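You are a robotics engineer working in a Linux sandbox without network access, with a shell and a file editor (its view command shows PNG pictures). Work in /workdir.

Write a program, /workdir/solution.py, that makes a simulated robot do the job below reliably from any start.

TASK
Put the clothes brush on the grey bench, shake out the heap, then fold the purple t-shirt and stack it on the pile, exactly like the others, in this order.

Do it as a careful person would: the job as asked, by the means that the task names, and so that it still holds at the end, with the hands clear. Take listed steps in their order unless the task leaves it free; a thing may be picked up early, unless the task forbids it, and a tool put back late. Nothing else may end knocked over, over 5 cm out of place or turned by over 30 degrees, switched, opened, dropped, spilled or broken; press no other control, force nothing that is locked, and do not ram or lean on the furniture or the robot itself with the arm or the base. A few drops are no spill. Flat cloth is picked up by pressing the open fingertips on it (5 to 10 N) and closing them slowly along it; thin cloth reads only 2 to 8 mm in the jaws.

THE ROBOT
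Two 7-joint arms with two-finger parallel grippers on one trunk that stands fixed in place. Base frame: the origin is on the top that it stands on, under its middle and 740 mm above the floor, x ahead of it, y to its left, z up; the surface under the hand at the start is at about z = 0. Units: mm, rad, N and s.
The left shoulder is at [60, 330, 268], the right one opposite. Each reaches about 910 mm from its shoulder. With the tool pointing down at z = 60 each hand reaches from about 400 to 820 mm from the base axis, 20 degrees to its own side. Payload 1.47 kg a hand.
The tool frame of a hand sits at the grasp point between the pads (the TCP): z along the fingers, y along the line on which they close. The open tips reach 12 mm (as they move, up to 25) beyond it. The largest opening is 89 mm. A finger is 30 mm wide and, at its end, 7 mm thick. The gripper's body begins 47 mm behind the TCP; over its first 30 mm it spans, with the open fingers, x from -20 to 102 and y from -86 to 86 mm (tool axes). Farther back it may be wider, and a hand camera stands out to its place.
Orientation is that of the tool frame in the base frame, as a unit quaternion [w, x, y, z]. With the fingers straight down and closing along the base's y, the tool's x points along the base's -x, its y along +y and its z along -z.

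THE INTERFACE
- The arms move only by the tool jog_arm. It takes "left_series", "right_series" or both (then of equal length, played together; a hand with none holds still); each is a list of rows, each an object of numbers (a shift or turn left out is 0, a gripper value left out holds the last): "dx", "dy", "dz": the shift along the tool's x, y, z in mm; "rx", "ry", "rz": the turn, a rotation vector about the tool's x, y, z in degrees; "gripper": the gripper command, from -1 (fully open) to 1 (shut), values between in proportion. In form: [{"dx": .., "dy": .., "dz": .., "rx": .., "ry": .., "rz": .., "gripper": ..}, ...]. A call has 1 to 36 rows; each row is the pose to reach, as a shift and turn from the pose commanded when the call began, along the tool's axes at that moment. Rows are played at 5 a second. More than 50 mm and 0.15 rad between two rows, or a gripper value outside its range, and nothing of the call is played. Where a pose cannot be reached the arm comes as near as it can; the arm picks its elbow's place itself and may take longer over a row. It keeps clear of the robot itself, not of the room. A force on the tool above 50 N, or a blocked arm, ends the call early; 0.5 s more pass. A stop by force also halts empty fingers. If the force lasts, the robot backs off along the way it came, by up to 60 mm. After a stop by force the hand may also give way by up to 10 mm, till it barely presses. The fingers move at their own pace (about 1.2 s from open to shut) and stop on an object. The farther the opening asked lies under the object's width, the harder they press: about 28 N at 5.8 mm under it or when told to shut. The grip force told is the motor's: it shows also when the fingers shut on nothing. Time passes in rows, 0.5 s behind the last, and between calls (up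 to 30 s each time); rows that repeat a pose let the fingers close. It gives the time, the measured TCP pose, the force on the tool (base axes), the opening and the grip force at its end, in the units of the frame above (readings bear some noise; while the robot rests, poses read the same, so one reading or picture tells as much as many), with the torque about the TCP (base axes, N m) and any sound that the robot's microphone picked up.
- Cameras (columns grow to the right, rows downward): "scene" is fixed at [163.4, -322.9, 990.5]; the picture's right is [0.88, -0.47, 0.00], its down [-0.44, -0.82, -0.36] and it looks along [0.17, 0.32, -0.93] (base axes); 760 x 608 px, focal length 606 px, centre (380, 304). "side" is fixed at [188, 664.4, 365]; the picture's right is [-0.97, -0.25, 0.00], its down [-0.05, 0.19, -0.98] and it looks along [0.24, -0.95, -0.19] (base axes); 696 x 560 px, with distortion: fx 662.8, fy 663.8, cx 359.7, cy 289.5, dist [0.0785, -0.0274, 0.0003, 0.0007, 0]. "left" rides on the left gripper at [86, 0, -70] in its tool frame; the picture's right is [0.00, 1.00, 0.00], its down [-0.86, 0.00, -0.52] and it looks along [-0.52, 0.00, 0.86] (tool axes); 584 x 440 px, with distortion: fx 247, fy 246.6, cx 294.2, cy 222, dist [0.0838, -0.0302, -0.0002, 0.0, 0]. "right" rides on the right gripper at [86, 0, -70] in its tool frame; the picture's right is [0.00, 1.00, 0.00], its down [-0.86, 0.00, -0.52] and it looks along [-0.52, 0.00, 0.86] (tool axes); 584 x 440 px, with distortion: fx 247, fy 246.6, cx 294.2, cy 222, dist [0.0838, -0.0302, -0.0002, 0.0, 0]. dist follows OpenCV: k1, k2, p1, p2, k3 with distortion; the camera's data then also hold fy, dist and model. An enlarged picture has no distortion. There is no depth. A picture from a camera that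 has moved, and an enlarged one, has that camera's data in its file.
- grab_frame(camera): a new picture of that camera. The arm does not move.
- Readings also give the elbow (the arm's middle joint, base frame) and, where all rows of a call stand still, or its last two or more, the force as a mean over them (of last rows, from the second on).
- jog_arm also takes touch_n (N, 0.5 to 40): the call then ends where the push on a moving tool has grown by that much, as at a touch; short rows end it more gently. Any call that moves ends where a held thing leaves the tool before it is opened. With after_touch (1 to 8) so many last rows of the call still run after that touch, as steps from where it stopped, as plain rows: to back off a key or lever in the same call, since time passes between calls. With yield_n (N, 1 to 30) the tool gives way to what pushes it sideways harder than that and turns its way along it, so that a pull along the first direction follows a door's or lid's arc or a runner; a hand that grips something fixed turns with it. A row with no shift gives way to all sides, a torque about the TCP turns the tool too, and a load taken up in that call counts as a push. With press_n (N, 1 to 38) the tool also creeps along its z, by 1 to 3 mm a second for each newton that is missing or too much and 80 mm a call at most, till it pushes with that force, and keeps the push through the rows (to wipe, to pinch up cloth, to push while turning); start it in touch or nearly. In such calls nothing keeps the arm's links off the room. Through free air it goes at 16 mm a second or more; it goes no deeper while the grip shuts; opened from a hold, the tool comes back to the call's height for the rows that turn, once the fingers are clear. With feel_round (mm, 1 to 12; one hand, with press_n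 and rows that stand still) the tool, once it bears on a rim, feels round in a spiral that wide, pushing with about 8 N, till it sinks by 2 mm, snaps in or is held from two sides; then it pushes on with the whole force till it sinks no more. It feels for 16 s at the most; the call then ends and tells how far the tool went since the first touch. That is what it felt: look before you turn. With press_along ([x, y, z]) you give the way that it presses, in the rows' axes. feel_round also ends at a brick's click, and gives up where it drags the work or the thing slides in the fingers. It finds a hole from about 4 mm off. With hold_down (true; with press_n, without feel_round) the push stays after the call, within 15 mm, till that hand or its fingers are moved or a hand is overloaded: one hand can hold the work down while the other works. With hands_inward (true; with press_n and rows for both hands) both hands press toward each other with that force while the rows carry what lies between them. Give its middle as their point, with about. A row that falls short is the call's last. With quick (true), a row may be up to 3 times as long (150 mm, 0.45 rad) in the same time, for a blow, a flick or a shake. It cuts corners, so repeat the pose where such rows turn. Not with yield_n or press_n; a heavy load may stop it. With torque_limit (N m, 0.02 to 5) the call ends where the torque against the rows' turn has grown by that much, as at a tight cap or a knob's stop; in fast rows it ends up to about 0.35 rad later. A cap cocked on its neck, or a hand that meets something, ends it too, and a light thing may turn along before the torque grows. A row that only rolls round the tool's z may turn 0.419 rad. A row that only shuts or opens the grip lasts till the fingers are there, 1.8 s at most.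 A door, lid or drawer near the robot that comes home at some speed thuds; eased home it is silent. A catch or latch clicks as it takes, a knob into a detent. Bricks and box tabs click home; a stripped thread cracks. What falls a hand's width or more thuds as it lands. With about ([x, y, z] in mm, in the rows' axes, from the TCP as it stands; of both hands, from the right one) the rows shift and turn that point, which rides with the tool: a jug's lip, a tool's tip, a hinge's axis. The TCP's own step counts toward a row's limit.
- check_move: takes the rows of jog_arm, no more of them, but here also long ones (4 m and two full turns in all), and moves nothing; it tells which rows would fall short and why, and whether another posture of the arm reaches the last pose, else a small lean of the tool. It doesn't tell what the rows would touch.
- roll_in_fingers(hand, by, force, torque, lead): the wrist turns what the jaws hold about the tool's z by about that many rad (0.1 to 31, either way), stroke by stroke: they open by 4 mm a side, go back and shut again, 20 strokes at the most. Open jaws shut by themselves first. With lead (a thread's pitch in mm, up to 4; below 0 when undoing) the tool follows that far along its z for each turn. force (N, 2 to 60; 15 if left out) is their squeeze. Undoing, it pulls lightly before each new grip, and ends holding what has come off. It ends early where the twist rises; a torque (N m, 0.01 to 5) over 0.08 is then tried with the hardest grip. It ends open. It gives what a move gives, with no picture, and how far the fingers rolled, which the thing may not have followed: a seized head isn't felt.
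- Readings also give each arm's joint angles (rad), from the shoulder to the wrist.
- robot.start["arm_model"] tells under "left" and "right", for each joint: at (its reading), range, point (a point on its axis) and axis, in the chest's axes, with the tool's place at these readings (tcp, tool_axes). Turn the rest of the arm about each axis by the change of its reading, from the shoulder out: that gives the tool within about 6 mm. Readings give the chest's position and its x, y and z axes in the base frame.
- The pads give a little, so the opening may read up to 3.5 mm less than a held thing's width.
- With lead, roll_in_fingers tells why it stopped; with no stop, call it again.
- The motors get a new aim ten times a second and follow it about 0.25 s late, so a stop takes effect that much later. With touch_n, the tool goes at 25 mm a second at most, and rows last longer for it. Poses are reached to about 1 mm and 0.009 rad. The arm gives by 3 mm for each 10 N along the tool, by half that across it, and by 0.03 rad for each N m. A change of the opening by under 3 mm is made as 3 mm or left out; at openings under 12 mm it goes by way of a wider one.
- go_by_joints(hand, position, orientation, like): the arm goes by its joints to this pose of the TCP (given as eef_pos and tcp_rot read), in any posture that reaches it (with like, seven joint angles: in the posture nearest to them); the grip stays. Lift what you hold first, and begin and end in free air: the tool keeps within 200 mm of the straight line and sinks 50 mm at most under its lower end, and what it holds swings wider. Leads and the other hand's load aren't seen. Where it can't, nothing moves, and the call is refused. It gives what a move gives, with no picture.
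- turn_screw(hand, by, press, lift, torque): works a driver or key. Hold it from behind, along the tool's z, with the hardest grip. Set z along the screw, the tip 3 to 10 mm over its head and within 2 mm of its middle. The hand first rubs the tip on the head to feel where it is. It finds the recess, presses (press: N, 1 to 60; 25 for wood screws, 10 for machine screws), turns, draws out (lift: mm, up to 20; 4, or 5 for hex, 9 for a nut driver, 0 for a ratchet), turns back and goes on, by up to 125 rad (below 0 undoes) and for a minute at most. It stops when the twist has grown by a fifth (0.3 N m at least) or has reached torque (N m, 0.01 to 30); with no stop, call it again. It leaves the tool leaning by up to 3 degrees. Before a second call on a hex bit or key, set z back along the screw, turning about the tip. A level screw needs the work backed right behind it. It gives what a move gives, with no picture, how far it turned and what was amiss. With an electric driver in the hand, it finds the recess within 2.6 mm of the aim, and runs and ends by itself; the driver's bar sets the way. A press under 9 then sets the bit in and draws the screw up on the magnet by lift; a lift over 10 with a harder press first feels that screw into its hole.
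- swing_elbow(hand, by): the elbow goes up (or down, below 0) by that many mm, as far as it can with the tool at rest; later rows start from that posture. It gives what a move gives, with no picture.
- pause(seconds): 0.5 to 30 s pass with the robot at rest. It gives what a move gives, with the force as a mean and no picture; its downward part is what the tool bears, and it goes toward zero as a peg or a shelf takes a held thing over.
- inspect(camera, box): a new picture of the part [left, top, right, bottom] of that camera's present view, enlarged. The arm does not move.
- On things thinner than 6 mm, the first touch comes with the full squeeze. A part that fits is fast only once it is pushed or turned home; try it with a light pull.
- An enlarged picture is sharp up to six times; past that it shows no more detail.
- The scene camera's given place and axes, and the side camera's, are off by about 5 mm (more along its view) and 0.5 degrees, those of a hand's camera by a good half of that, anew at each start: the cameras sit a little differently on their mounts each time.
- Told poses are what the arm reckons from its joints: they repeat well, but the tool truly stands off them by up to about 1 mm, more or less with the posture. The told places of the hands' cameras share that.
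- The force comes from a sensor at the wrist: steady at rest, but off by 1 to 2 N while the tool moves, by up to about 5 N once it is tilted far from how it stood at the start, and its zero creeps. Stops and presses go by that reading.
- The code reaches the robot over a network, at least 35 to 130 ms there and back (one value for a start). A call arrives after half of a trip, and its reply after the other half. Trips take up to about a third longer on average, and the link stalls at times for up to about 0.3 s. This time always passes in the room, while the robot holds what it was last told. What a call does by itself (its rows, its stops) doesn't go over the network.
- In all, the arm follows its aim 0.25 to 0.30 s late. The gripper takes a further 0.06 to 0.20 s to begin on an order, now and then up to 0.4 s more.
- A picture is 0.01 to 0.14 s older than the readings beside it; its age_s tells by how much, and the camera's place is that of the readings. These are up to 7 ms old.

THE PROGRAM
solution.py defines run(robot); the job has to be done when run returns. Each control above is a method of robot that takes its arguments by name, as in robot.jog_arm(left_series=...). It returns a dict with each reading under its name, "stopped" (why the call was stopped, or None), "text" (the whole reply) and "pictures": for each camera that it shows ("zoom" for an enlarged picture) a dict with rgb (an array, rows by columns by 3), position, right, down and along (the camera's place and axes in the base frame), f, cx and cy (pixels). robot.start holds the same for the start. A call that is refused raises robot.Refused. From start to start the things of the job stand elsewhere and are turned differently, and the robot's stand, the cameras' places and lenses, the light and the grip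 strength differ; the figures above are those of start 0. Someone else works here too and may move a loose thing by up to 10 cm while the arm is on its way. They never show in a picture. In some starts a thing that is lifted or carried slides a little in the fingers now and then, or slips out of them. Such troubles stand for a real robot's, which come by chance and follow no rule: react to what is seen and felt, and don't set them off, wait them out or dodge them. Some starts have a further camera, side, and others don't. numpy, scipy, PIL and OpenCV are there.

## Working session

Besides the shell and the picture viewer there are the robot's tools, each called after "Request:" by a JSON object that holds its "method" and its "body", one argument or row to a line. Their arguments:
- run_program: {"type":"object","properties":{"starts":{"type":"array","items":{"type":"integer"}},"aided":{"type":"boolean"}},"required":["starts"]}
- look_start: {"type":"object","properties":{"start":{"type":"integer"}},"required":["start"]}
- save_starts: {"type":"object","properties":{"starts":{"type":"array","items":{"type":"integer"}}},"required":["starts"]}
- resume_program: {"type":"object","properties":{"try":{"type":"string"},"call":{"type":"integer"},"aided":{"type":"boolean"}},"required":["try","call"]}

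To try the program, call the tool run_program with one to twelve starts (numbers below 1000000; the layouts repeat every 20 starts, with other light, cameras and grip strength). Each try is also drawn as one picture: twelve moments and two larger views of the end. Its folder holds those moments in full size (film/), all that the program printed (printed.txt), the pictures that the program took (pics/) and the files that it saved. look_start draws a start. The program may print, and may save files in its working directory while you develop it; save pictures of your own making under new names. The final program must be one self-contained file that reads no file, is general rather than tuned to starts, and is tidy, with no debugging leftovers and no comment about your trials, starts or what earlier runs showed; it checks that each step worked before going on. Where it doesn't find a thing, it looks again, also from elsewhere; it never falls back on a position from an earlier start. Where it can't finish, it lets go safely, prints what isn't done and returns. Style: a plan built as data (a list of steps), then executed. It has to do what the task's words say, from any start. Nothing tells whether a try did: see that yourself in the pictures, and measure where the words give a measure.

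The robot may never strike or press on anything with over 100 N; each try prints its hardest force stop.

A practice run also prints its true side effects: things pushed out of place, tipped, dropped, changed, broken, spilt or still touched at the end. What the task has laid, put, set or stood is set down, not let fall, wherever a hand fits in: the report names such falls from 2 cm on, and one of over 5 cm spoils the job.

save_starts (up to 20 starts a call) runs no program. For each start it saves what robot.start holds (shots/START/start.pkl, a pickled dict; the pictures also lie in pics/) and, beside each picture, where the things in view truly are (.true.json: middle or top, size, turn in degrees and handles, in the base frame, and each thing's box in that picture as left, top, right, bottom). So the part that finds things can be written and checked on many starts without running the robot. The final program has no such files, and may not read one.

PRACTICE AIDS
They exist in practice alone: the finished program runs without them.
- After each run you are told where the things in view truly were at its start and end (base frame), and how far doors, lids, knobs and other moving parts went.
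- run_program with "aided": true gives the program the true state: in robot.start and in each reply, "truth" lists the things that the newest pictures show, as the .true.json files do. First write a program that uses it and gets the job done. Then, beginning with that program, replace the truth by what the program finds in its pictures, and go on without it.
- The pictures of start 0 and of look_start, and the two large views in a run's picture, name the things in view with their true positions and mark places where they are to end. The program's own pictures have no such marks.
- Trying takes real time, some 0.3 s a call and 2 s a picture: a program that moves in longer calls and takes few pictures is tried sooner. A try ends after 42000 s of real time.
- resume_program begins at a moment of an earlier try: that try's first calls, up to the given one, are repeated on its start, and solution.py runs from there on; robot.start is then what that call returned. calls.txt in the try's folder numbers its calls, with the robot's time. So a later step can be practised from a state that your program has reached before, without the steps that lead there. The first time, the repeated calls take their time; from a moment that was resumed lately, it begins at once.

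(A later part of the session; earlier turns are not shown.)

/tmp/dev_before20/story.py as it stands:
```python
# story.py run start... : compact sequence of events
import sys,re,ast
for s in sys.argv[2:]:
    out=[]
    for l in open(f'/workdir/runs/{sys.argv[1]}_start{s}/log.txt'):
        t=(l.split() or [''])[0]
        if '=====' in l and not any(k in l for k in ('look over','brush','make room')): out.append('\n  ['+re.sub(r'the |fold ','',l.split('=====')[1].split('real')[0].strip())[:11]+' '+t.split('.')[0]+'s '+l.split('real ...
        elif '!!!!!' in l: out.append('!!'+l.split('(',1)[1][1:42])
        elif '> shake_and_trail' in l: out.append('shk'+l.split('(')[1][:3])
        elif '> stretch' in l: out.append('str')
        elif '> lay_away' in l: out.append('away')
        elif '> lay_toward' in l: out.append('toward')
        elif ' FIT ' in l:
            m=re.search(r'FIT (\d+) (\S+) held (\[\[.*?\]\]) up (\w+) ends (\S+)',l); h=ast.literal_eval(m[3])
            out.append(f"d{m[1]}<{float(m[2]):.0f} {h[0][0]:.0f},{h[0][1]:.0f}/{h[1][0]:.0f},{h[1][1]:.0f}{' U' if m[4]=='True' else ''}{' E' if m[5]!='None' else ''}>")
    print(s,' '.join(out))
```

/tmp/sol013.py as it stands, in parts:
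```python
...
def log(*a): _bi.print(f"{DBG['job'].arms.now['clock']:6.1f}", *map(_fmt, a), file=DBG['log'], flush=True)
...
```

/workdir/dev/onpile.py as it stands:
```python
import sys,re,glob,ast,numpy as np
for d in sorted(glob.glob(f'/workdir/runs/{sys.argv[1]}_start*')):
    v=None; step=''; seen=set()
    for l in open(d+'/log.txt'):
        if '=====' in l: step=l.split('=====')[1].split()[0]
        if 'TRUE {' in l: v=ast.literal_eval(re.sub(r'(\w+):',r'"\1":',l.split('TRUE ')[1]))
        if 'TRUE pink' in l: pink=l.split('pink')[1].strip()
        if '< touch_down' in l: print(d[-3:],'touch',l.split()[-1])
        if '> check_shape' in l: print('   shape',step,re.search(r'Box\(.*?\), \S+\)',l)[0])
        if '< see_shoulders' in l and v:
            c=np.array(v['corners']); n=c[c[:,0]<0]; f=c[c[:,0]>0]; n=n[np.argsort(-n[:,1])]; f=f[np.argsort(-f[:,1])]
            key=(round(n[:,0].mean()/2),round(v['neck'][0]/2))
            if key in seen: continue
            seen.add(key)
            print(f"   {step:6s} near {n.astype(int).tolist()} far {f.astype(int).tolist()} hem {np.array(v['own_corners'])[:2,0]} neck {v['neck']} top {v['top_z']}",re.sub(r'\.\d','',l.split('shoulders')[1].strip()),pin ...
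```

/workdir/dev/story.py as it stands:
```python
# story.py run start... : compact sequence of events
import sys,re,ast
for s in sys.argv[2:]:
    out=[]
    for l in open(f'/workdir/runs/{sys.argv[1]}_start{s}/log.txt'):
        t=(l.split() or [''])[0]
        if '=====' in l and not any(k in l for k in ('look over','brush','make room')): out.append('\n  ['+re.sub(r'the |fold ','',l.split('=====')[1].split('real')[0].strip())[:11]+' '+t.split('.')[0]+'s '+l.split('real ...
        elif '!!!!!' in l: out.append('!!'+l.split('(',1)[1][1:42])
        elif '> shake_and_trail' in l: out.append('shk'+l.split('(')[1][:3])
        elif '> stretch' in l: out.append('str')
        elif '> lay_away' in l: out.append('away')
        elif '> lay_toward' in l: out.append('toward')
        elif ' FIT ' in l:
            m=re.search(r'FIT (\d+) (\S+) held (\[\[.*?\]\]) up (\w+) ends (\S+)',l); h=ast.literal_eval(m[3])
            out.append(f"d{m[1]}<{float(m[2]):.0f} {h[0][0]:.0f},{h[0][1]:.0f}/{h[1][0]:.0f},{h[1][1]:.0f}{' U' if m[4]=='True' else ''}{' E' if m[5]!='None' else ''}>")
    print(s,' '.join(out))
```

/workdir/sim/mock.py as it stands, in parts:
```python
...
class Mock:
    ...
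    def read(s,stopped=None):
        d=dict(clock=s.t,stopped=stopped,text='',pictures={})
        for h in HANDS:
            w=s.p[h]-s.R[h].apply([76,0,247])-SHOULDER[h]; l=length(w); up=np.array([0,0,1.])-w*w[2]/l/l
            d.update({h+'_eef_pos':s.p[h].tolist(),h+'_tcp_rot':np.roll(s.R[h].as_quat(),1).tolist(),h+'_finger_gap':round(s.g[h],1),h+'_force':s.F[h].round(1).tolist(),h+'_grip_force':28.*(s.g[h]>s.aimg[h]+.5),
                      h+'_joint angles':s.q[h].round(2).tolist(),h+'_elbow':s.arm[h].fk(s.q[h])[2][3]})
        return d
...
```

View /tmp/m.png

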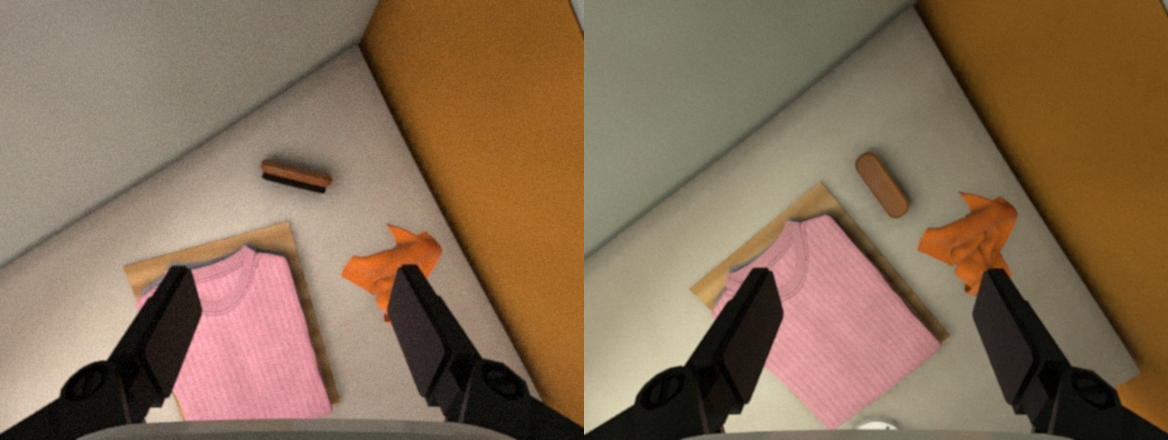

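```bash
cd /workdir; grep SHOT runs/032_start135/log.txt | sed -n '1,200p' | awk '{printf "%s:%s:%s ", $1,$3,$4}' | tr ' ' '\n' | grep -E 'packet|scoop' | head -8; sed -n '/===== take the folded/,/===== unroll/p' runs/032_start135/log.txt | grep -v -E 'TRUE|UNWIND|SHOT' | sed 's/ e\[[^|]*//g' | cut -c1-200 | tail -16; grep -h FIT runs/03[12]_*/log.txt | python -c "
import sys,re
v=[abs(float(re.search(r'held \[\[\S+, (\S+)\],',l)[1])) for l in sys.stdin]
print(sorted(round(x) for x in v if x<150))"; ls runs/032_start135/film
```

```text
449.4:14:scoop
459.5:15:scoop
479.8:17:see_packet
500.9:18:scoop
531.2:19:see_packet
540.0:20:see_packet
543.7:21:see_packet
556.7:22:see_packet
 487.1 < find Box([343.6, -352.0], (342.8, 275.2), 9.5)
 487.1 > within_sides (Box([354.4, 97.7], (363.3, 298.6), 91.8), 34.7, 18) 
 487.1 < within_sides {left: -128.3, right: 129.0}
 487.1 > scoop ({left: [480.9, 156.4], right: [223.7, 148.3]}, 271.8, 86, 9, 22) 
 488.9   jog 2 {quick: True}  | l [360, 467, 251, 35, -1] gap 85.6 g0.2 F[-0.6, -0.6, -0.3]| r [349, -169, 272, -2, 17] gap 86.0 g0.1 F[0.6, -0.5, 0.1]
 492.6   jog 5 {quick: True}  | l [479, 198, 136, 2, 0] gap 85.6 g0.0 F[-0.6, -0.7, -0.2]| r [224, 190, 137, 2, 0] gap 86.0 g0.1 F[0.5, -0.4, -0.2]
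 494.6   jog 3 {}  | l [479, 199, 2, 2, 0] gap 85.6 g0.5 F[-0.9, -0.7, 0.8]| r [222, 190, 0, 2, 0] gap 86.0 g0.2 F[0.7, 0.0, 0.4]
 496.5   jog 6 {press_n: 6}  | l [480, 199, -2, 2, 0] gap 86.8 g2.9 F[-2.3, 0.4, 5.2]| r [222, 192, -4, 2, 0] gap 87.2 g2.7 F[-0.1, 0.3, 5.2]
 500.9   jog 15 {touch_n: 22}  | l [481, 161, 12, 2, 0] gap 9.6 g20.8 F[-1.3, 1.5, 4.4]| r [225, 153, 10, 2, 0] gap 8.4 g21.2 F[1.6, 1.7, 5.0]
 500.9 ===== stack it on the pile real 97 min
 500.9 > touch_down (256.5, 280.3) 
 500.9 < touch_down -174.0
 508.9   jog 31 {}  | l [253, -126, 378, 99, 0] gap 8.4 g18.8 F[-1.6, -0.8, -1.1]| r [297, -379, 378, 99, 0] gap 6.8 g17.7 F[0.4, 0.2, -0.8]
 515.4   jog 11 {}  | l [150, -251, 378, 85, 16] gap 8.4 g19.2 F[-1.6, -0.6, -1.2]| r [193, -504, 378, 100, 0] gap 6.8 g18.0 F[0.4, 0.0, -0.8]
 522.6   jog 28 {}  | l [434, -203, 171, 85, 0] gap 56.4 g0.0 F[-0.7, -0.5, -0.4]| r [479, -454, 173, 100, 0] gap 55.6 g0.0 F[0.4, -0.5, -0.1]
 522.6 ===== unroll the collar real 109 min
[1, 2, 3, 4, 9, 9, 10, 11, 18, 18, 19, 25, 27, 27, 36, 39, 41, 50, 63, 64, 66, 68, 75, 82, 82, 86, 88, 90, 91, 93, 95, 95, 104, 107, 108, 108, 109, 113, 119, 121, 122, 123, 126, 127, 128, 129, 130, 130, 130, 131, 132, 132, 133, 133, 133, 134, 134, 134, 136, 138, 138, 140, 141, 141, 142, 142, 142, 143, 143, 144, 144, 145, 146, 146, 146, 146, 148, 148]
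00_0s.png
01_87s.png
02_141s.png
03_260s.png
04_361s.png
05_528s.png
06_557s.png
07_639s.png
08_678s.png
09_795s.png
10_883s.png
11_949s.png
```

```bash
cd /workdir; python - <<'EOF'
import cv2,numpy as np,re
def shots(s):
    L=open(f'runs/032_start{s}/log.txt').read().split('===== unroll')[1:]
    t='===== unroll'.join(L).split('===== check the pile')[0]
    return [int(n) for n in re.findall(r'SHOT (\d+) see_packet',t)]
t=[]
for s in (135,123,121,134,137,125,122,132,133,136):
    n=shots(s)
    for k in (n[0],n[-1]):
        im=cv2.imread(f'runs/032_start{s}/s{k:02d}.jpg')
        if im.shape[1]<1000: continue
        im=im[:,700:]; f=im.astype('f4')+5; m=(f[...,0]/f[...,1]>1.3)&(f[...,2]/f[...,1]>1.02)&(f[...,0]>f[...,2]*1.08)&(f[...,0]>40)
        m=cv2.morphologyEx(m.astype('u1'),cv2.MORPH_OPEN,np.ones((5,5)))
        ys,xs=np.nonzero(m)
        if not len(xs): continue
        cx,cy=int(np.median(xs)),int(np.median(ys)); a=cv2.getRectSubPix(im,(380,130),(cx,cy)).astype('f4'); a=np.clip(a*200/np.percentile(a,95),0,255).astype('u1'); a=cv2.resize(a,None,fx=1.8,fy=1.8,interpolation=cv2.INTER_CUBIC)
        cv2.putText(a,f'{s} s{k}',(3,16),0,.6,(0,0,255),2); t.append(a)
t=t[:12]
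cv2.imwrite('/tmp/m.png',np.vstack([np.hstack(t[i:i+2]) for i in range(0,len(t)-1,2)]))
EOF
```

```text
(no output)
```

View /tmp/m.png

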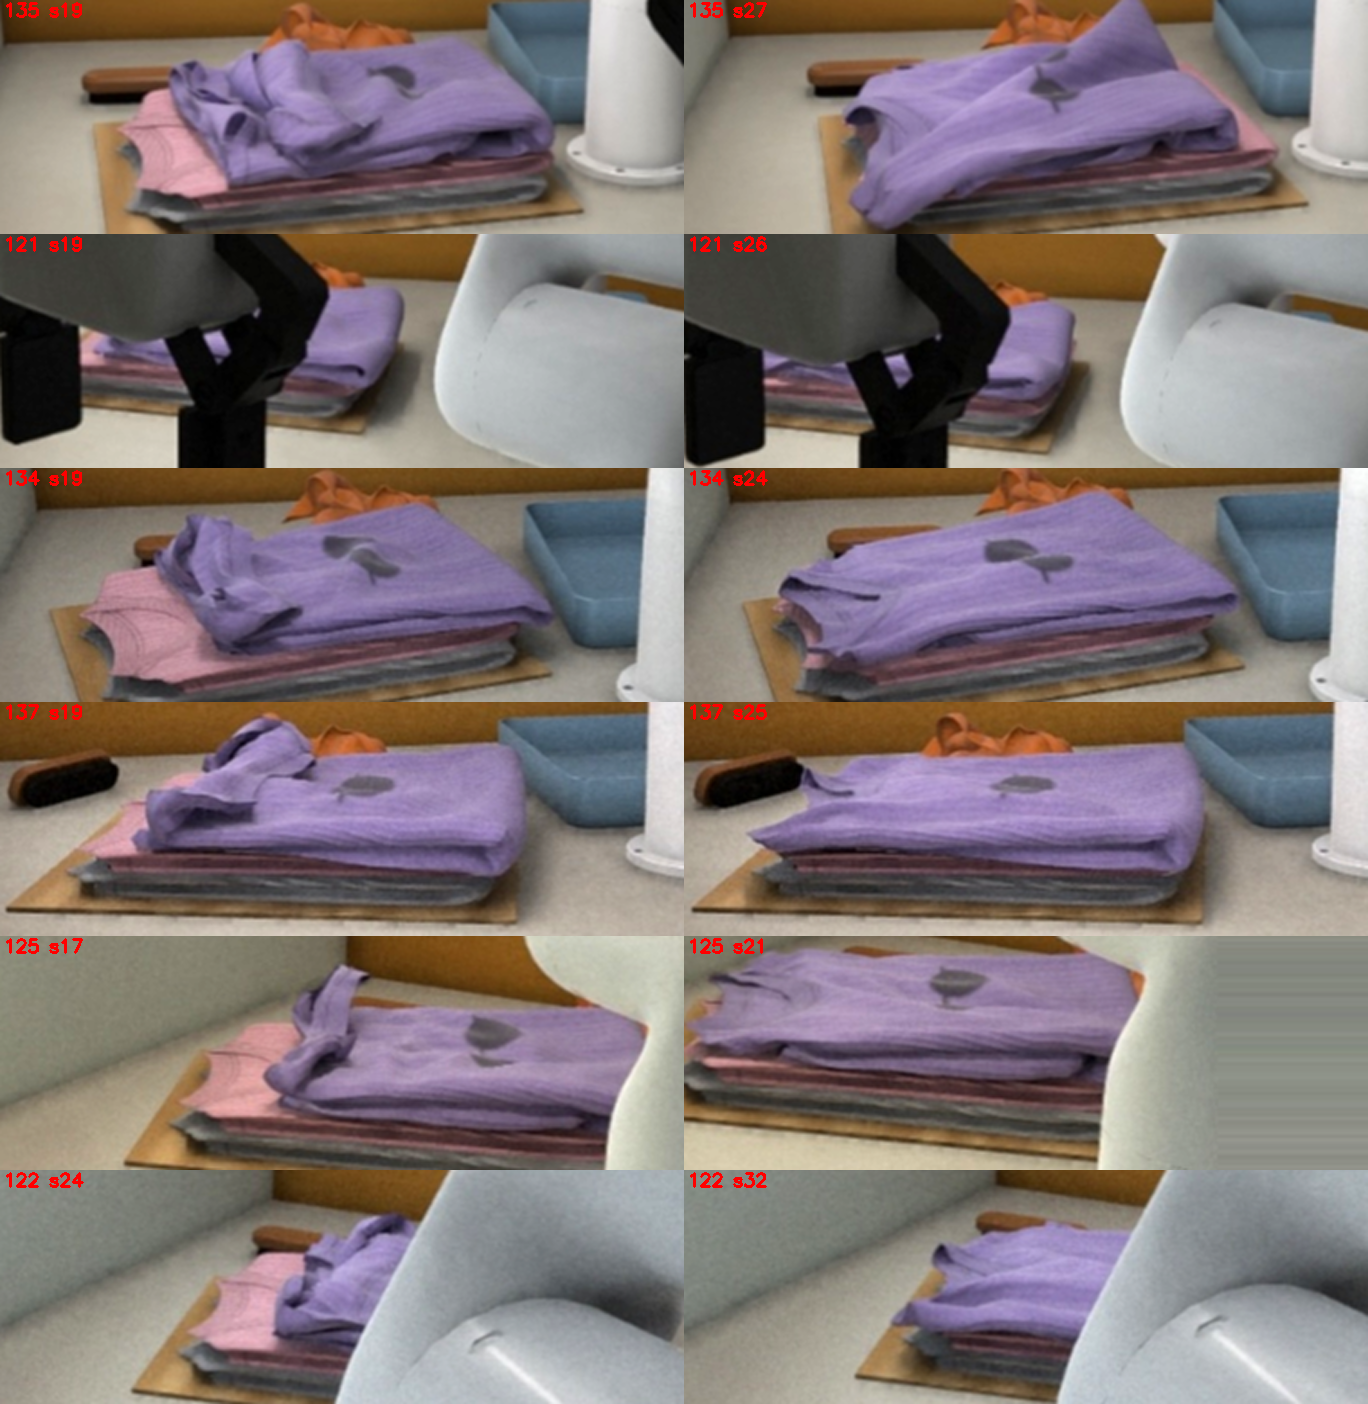

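```bash
cd /workdir; python dev/onpile.py 032 | awk '/touch/{s=$1} /smooth/{last=$0} /shape check/{if(last!="")print s,last; last=""} /shape tidy/{if(last!="")print s,last; last=""}' | cut -c1-170; grep -h 'TRUE {' runs/032_start134/log.txt | tail -1; sed -n '/^class View/,/^def box_round/p' dev/p2.py | head -70; cat dev/replay.py | head -40
```

```text
121    smooth near [[-163, 148], [-165, -135]] far [[172, 121], [165, -117]] hem [107. 113.] neck [161.0, 8.0] top 84.0 ([191, 0], {1: 174, -1: 179}) 
122    smooth near [[-166, 169], [-170, -116]] far [[162, 152], [148, -102]] hem [108. 102.] neck [157.0, 57.0] top 84.0 ([185, 9], {1: 169, -1: 168}) 
122    smooth near [[-162, 170], [-169, -116]] far [[171, 149], [152, -98]] hem [110. 102.] neck [163.0, 56.0] top 85.0 ([188, 8], {1: 176, -1: 170}) 
123    smooth near [[-144, 145], [-159, -132]] far [[155, 135], [169, -102]] hem [94. 76.] neck [168.0, 13.0] top 94.0 ([173, 11], {1: 178, -1: 182}) 
125    smooth near [[-180, 144], [-187, -136]] far [[149, 119], [152, -127]] hem [73. 72.] neck [156.0, 2.0] top 87.0 ([163, 1], {1: 164, -1: 168}) 
131    smooth near [[-140, 143], [-135, -151]] far [[172, 144], [151, -121]] hem [105.  89.] neck [179.0, 16.0] top 104.0 ([200, 2], {1: 91, -1: 179}) 
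132    smooth near [[-154, 164], [-170, -111]] far [[179, 116], [164, -98]] hem [114. 109.] neck [169.0, 27.0] top 82.0 ([187, 9], {1: 186, -1: 183}) 
133    smooth near [[-162, 153], [-168, -125]] far [[161, 130], [163, -104]] hem [109.  76.] neck [152.0, 19.0] top 83.0 ([182, 9], {1: 165, -1: 169}) 
134    smooth near [[-187, 140], [-173, -142]] far [[151, 143], [158, -98]] hem [91. 93.] neck [160.0, 36.0] top 83.0 ([169, 2], {1: 166, -1: 165}) 
135    smooth near [[-126, 139], [-121, -144]] far [[164, 156], [125, -126]] hem [118. 106.] neck [167.0, 55.0] top 119.0 ([207, 12], {1: 175, -1: 166}) 
135    smooth near [[-124, 138], [-120, -145]] far [[192, 133], [166, -91]] hem [118. 108.] neck [181.0, 50.0] top 117.0 ([216, 11], {1: 186, -1: 179}) 
136    smooth near [[-184, 134], [-182, -153]] far [[140, 124], [153, -131]] hem [91. 74.] neck [152.0, 10.0] top 87.0 ([161, -4], {1: 163, -1: 165}) 
137    smooth near [[-167, 160], [-176, -125]] far [[153, 153], [145, -99]] hem [106. 104.] neck [152.0, 38.0] top 82.0 ([178, 12], {1: 168, -1: 168}) 
 563.4 TRUE {centre: [-28.0, 9.0], corners: [[-187.0, 140.0], [-173.0, -142.0], [158.0, -98.0], [151.0, 143.0]], top_z: 83.0, own_corners: [[91.0, 59.0], [93.0, -38.0], [-6.0, 64.0], [-1.0, 62.0]], lies_open: 0.3, neck: [160.0, 36.0]}
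class View:
    """Hand camera pictures seen from above, as if everything lay at one height, or at those of a map.

    The top of a heap seems to lie beside it; carve keeps only what all pictures show as shirt.
    """

    def __init__(self, pictures, z, room, carve=False, fingers_open=True):
        self.room = room
        on_bench = room.beyond(MAP) < 0 if room else True
        points = np.dstack([MAP, np.full(MAP.shape[:2], z)])
        layers, weights = [], []
        for picture in pictures:
            u, v = project(picture, points)
            colour = np.log(cv2.GaussianBlur(picture["rgb"].astype(np.float32), (0, 0), 0.7) + 2)
            layer = cv2.remap(colour, u, v, cv2.INTER_LINEAR)
            free = cv2.remap(self.unmasked(picture, fingers_open), u, v, cv2.INTER_NEAREST) > 0
            free &= ~self.behind(picture.get("links", ()), np.asarray(picture["position"]), np.min(z))
            weight = free / length(points - picture["position"])
            layers.append(layer - self.bench_colour(layer[weight * on_bench > 0.8 * np.max(weight * on_bench)]))
            blue = layers[-1][..., 2] - layers[-1][..., 1]
            weights.append(weight * np.where(carve & (np.abs(blue) < 0.12), 10, 1))
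        best = np.argmax(weights, axis=0)
        colour = np.take_along_axis(np.array(layers), best[None, :, :, None], axis=0)[0]
        self.seen = np.max(weights, axis=0) > 0
        self.light = colour[..., 1]
        self.tint = colour[..., [0, 2]] - colour[..., [1]]
        self.kind = np.argmin([self.unlike(np.float32(tint)) for tint in COLOURS.values()], axis=0)

    def unlike(self, tint):
        """The distance from a colour, which a camera may show somewhat paler or stronger."""
        strength = np.clip(self.tint @ tint / (tint @ tint), 0.8, 1.3)
        return length(self.tint - strength[..., None] * tint)

    @staticmethod
    def unmasked(picture, fingers_open):
        free = np.ones(picture["rgb"].shape[:2], np.uint8)
        for side in (1, -1):
            corners = (OPEN_FINGER if fingers_open else SHUT_FINGER) * [side, 1] * picture["f"] + [picture["cx"], picture["cy"]]
            cv2.fillPoly(free, [corners.astype(np.int32)], 0)
        return free

    @staticmethod
    def behind(links, eye, z):
        """Where the arms' links, given as points along them, hide the plane."""
        hidden = np.zeros(MAP.shape[:2], np.uint8)
        for point in links:
            if point[2] < eye[2] - 60:
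                scale = (eye[2] - z) / (eye[2] - point[2])
                centre = eye[:2] + scale * (point[:2] - eye[:2])
                cv2.circle(hidden, to_cells(centre).tolist(), round(55 * scale / CELL), 1, -1)
        return hidden > 0

    @staticmethod
    def bench_colour(samples):
        """The bench is the commonest grey among the brighter samples."""
        samples = samples[samples[:, 1] > np.percentile(samples[:, 1], 25)][::5]
        tint = samples[:, [0, 2]] - samples[:, [1]]
        grey = np.array([0.02, -0.08])
        for radius in (0.22, 0.14, 0.08):
            distance = length(tint - grey)
            near = distance <= max(radius, np.percentile(distance, 3))
            grey = np.median(tint[near], axis=0)
        return np.median(samples[near, 1]) + np.float32([grey[0], 0, grey[1]])

    def mask(self, colour):
        """Where a colour is seen, on the bench or over one of its open edges."""
        walled = (MAP[..., 0] > self.room.back + 15) | (MAP[..., 1] < self.room.right)
        return self.seen & (self.kind == list(COLOURS).index(colour)) & ~walled & (self.room.beyond(MAP) < 100)


# cases(run) -> dicts with shirt, hold, room, pile, truth, step, for each FIT of a run (cached Shirt objects)
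from load import *
import ast,re,types
def _pics(d):
    T=[float(l.split()[1]) for l in open(d+'/calls.txt') if 'grab_frame' in l]
    fs=sorted((f for f in glob.glob(f'{d}/pics/*.png') if '/000_' not in f),key=lambda f:int(f.split('/')[-1].split('_')[0]))
    return [(t,f) for t,f in zip(T,fs) if 'left' in f or 'right' in f]
def cases(run,starts=None):
    for d in sorted(glob.glob(f'/workdir/runs/{run}_start*')):
        s=int(d.split('start')[-1])
        if starts and s not in starts: continue
        P=_pics(d); room=find_room(View([geo.loadpic(f) for _,f in P[:2]],0.,None)); hold=pile=true=None; last=0; step=lay=''
        links=pickle.load(open(d+'/links.pkl','rb')) if os.path.exists(d+'/links.pkl') else None
        for l in open(d+'/log.txt'):
            if not l.split() or not l.split()[0][0].isdigit(): continue
            t=float(l.split()[0])
            if '=====' in l: step=l.split('=====')[1].split('real')[0].strip()
            if '> lay_' in l: lay=l.split()[2]
            if '< find (' in l and l.strip().endswith('44.0)'):
                v=ast.literal_eval(l.split('< find ')[1].replace('Box',''))[0]; pile=Box(np.array(v[0]),PACKET,v[2])
            if '> note_hold' in l:
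                v=ast.literal_eval(l.split('note_hold ')[1].strip()); tr=np.array([v[2],0.]); sl=v[3] if len(v)>3 else 0.
                hold=Hold(np.array(v[0])-sl*tr+np.outer([1,-1],[0,v[1]/2]),tr,sl); last=t
            if '=====' in l and 'spread' in l: last=max(last,t-.1)
            if 'TRUE {' in l: true=ast.literal_eval(re.sub(r'(\w+):',r'"\1":',l.split('TRUE ')[1]))
            if ' FIT ' in l:
                n=int(l.split()[2]); key=f'/tmp/rp/{run}_{s}_{n}.pkl'; os.makedirs('/tmp/rp',exist_ok=True)
                if not os.path.exists(key):
                    idx=[i for i,(a,f) in enumerate(P) if last<a<t+.6]
                    v=View([{**geo.loadpic(P[i][1]),'links':links[i] if links else ()} for i in idx],5.,room)
                    v.light,v.tint,v.kind=v.light.astype('f2'),v.tint.astype('f2'),v.kind.astype('u1'); pickle.dump(v.__dict__|{'room':None},open(key,'wb'))
                v=View.__new__(View); v.__dict__=pickle.load(open(key,'rb')); v.room=room; v.light,v.tint=v.light.astype('f4'),v.tint.astype('f4'); last=t+.6
                yield types.SimpleNamespace(s=s,n=n,t=t,view=v,hold=hold,room=room,pile=pile,true=true,step=step,lay=lay)
def job_for(c):
    j=Job.__new__(Job); j.room,j.pile,j.hold,j.corner=c.room,c.pile,c.hold,None
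    j.lane=(c.pile.corners()[:,1].max()+10,c.room.left-5); j.hem_y=max(j.lane[0]+22,min(-130,c.room.left-650))
    j.fit=Fit.best(Shirt(c.view),c.hold); return j
def draw(c,j,marks=(),text=''):
    f=j.fit; im=rgb(c.view); im=np.clip(im*1.3,0,255).astype('u1')
    for part,col in ((f.main,(0,255,0)),(f.flap,(255,200,0))):
```

```bash
cd /workdir; for s in 121 122 123 125 131 132 133 134 135 136 137; do echo -n "$s "; grep -B7 '< see_shoulders' runs/032_start$s/log.txt | grep -E '\| r \[[-0-9]*, [-0-9]*, 3[0-9][0-9]' | sed 's/.*| r//; s/ gap.*//' | head -4 | tr '\n' ' '; echo; done; cat dev/load.py; grep -n 'def loadpic' -A8 dev/geo.py geo.py sim/geo.py 2>/dev/null | head -14; sed -n '/^def project/,/^class View/p' dev/p2.py | head -16; sed -n 1,8p dev/p2.py
```

```text
121  [371, -468, 369, -24, 22]  [370, -469, 370, -24, 22]  [371, -470, 370, -24, 22]  [370, -470, 370, -24, 22] 
122  [377, -456, 371, -22, 22]  [378, -457, 371, -21, 22]  [375, -456, 370, -22, 22]  [377, -456, 370, -22, 22] 
123  [384, -435, 369, -18, 22]  [383, -435, 370, -18, 22]  [384, -435, 370, -18, 22]  [384, -435, 370, -18, 22] 
125  [358, -118, 371, 36, 20]  [358, -117, 371, 35, 20]  [357, -118, 370, 36, 20]  [355, -118, 369, 36, 20] 
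131  [343, -129, 328, 55, 12]  [313, -102, 371, 42, 8]  [312, -103, 370, 42, 8]  [312, -102, 370, 42, 8] 
132  [312, -558, 370, -42, 22]  [312, -558, 371, -42, 22]  [312, -559, 371, -42, 22]  [311, -558, 370, -42, 22] 
133  [399, -353, 370, -4, 22]  [398, -352, 370, -4, 22]  [398, -353, 370, -4, 22]  [399, -352, 371, -4, 22] 
134  [364, -484, 370, -27, 22]  [364, -482, 370, -27, 22]  [363, -483, 371, -27, 22]  [363, -484, 370, -27, 22] 
135  [399, -356, 370, -5, 22]  [400, -357, 370, -4, 22]  [398, -356, 370, -5, 22]  [399, -356, 371, -4, 22] 
136  [336, -130, 314, 56, 12]  [301, -89, 370, 45, 8]  [346, -66, 318, 34, 16]  [300, -89, 369, 45, 8] 
137  [393, -401, 371, -12, 22]  [393, -401, 369, -12, 22]  [392, -402, 369, -12, 22]  [392, -400, 371, -12, 22] 
import sys,glob,time,os,pickle; sys.path.insert(0,'/workdir/dev')
for _f in ('p1','p2','p3','p4'):
    if os.path.exists(f'/workdir/dev/{_f}.py'): exec(compile(open(f'/workdir/dev/{_f}.py').read(),f'/workdir/dev/{_f}.py','exec'))
import geo
def rgb(v):
    c=np.exp(np.dstack([v.light+v.tint[...,1],v.light,v.light+v.tint[...,0]]))*140*v.seen[...,None]
    return np.clip(c,0,255).astype('u1')
def up(im): return np.ascontiguousarray(im[::-1,::-1])
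def line(im,pts,col,close=True): cv2.polylines(im,[to_cells(pts)],close,col,1)
def sheet(ims,cols,scale=1,out='/tmp/m.png'):
    ims=list(ims)+[np.zeros_like(ims[0])]*(-len(ims)%cols)
    m=np.vstack([np.hstack(ims[i:i+cols]) for i in range(0,len(ims),cols)]); cv2.imwrite(out,cv2.resize(m,None,fx=scale,fy=scale,interpolation=cv2.INTER_AREA))
dev/geo.py:8:def loadpic(path):
dev/geo.py-9-    p=json.load(open(path.replace('.png','.json'))); p={k:(np.array(v) if isinstance(v,list) else v) for k,v in p.items()}
dev/geo.py-10-    p['rgb']=cv2.imread(path)[:,:,::-1].copy(); return p
dev/geo.py-11-def rays(p,uv):
dev/geo.py-12-    uv=np.asarray(uv,float).reshape(-1,2)
dev/geo.py-13-    K=np.array([[p['f'],0,p['cx']],[0,p.get('fy',p['f']),p['cy']],[0,0,1.]])
dev/geo.py-14-    n=cv2.undistortPoints(uv[:,None],K,np.array(p.get('dist',np.zeros(5)),float))[:,0]
dev/geo.py-15-    return n[:,:1]*p['right']+n[:,1:]*p['down']+p['along']
dev/geo.py-16-def proj(p,X):
def project(picture, points):
    """The pixels of points in a picture, and their place in focal lengths from its middle."""
    offset = (points - picture["position"]).astype(np.float32)
    depth = np.maximum(offset @ np.float32(picture["along"]), 1)
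    x, y = offset @ np.float32(picture["right"]) / depth, offset @ np.float32(picture["down"]) / depth
    k1, k2 = picture.get("dist", (0, 0))[:2]
    square = np.minimum(x * x + y * y, 2.6)
    scale = 1 + k1 * square + k2 * square * square
    return (np.float32(picture["cx"] + picture["f"] * scale * x),
            np.float32(picture["cy"] + picture.get("fy", picture["f"]) * scale * y))


class View:


# ---------------------------------------------------------------- seeing
# The hand cameras' pictures are laid onto a level plane: row and column of that map are x and y.

CELL = 2.5
MAP_ORIGIN = np.array([-200.0, -1100.0])
MAP = np.stack(np.meshgrid(np.arange(MAP_ORIGIN[0], 850, CELL), np.arange(MAP_ORIGIN[1], 950, CELL), indexing="ij"), -1)
```

```bash
cd /workdir; for s in runs/03[12]_start1{04,09,11,24,25,31,36}; do [ -f $s/log.txt ] && awk -v s=${s##*start} '/\| l \[37[01], 67[123], 3/{l=$0} /> pinch.*top: 8/{sub(/.*\| l/,"",l); sub(/gap.* e\[/,"e[",l); p=$0; getline; t=$0; getline; print s, l, p, ($0 ~ /TEXT/ ? "BLOCKED":"")}' $s/log.txt; done | cut -c1-170; python dev/story.py 032 124 | cut -c1-200 | head -60
```

```text
104   183.5 > pinch ({right: ([405.4, 360.8], 66.6)}) {top: 8} 
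104   267.4 > pinch ({right: ([248.3, 277.8], 77.0)}) {top: 8} 
109   176.1 > pinch ({right: ([279.5, 168.3], 96.6)}) {top: 8} 
109   782.0 > pinch ({right: ([313.5, 339.1], 87.7)}) {top: 8} 
109  1166.8 > pinch ({right: ([256.5, 237.6], 86.7)}) {top: 8} 
111   175.8 > pinch ({right: ([355.1, 207.7], 89.7)}) {top: 8} 
111   528.6 > pinch ({right: ([272.3, 271.2], 79.3)}) {top: 8} 
111   608.2 > pinch ({right: ([236.6, 272.9], 91.9)}) {top: 8} 
111   944.4 > pinch ({right: ([323.5, 241.2], 104.5)}) {top: 8} 
124  [370, 673, 300, 48, 0] e[78, 362, 563] q[-0.3, -0.1, -0.5, -0.0, 0.0]  171.7 > pinch ({right: ([187.2, 202.9], 85.2)}) {top: 8} BLOCKED
124  [370, 673, 300, 48, 0] e[78, 362, 563] q[-0.3, -0.1, -0.5, -0.0, 0.0]  300.2 > pinch ({right: ([337.3, 243.9], 61.8)}) {top: 8} 
124  [370, 673, 300, 48, 0] e[77, 362, 564] q[-0.3, -0.1, -0.5, -0.0, 0.0]  431.0 > pinch ({right: ([264.8, 232.7], 90.4)}) {top: 8} 
124  [371, 672, 301, 48, 0] e[80, 359, 564] q[-0.5, -0.1, -0.3, -0.0, 0.0]  583.6 > pinch ({right: ([330.1, 238.4], 84.2)}) {top: 8} 
124  [370, 672, 301, 48, 0] e[79, 360, 564] q[-0.5, -0.1, -0.3, -0.0, 0.0]  826.3 > pinch ({right: ([212.1, 243.5], 80.6)}) {top: 8} BLOCKED
125   175.9 > pinch ({right: ([315.5, 203.4], 94.4)}) {top: 8} 
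131   193.9 > pinch ({right: ([300.4, 250.8], 74.9)}) {top: 8} 
136   180.4 > pinch ({right: ([370.0, 194.3], 88.7)}) {top: 8} 
136   267.9 > pinch ({right: ([387.1, 276.7], 74.1)}) {top: 8} 
136   351.5 > pinch ({right: ([237.1, 233.0], 62.3)}) {top: 8} 
136   438.6 > pinch ({right: ([247.4, 198.0], 101.3)}) {top: 8} 
124 
  [shake out h 79s 2m] shk740 shk840 !!a hand does not get to its place') 
 
  [shake out h 197s 42m] shk740 shk840 str away 
  [spread shir 333s 77m] d14<-154 647,-219/10,119> !!no corners of the shirt can be made out t 
  [shake out h 359s 77m] shk840 shk840 str away 
  [spread shir 459s 115m] d22<-276 21,-95/659,30> !!no corners of the shirt can be made out t 
  [shake out h 487s 116m] shk740 shk840 str away 
  [spread shir 615s 150m] d32<784 150,-361/666,187 U> str toward d36<748 70,-146/658,-182 U E> 
  [first side 687s 165m] str toward d40<915 35,-132/657,-81 E> str toward !!the shirt lies twisted') 
 
  [spread shir 781s 182m] !!the shirt lies twisted') 
 
  [shake out h 799s 182m] shk840 !!a hand does not get to its place') 
 
  [shake out h 851s 193m] shk740
```

```bash
cd /workdir; ls; wc dev/p*.py solution.py
```

```text
__pycache__
dev
dev_013
dev_015
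dev_017
dev_026
dev_031
dev_032
dev_v1
pics
runs
shots
sim
solution.py
start0
tab.py
   410   2487  20887 dev/p1.py
   183   1092   8981 dev/p2.py
   274   1764  15057 dev/p3.py
   796   5518  47319 dev/p4.py
    13    109   1079 dev/pinches.py
  1663  10861  92244 solution.py
  3339  21831 185567 total
```

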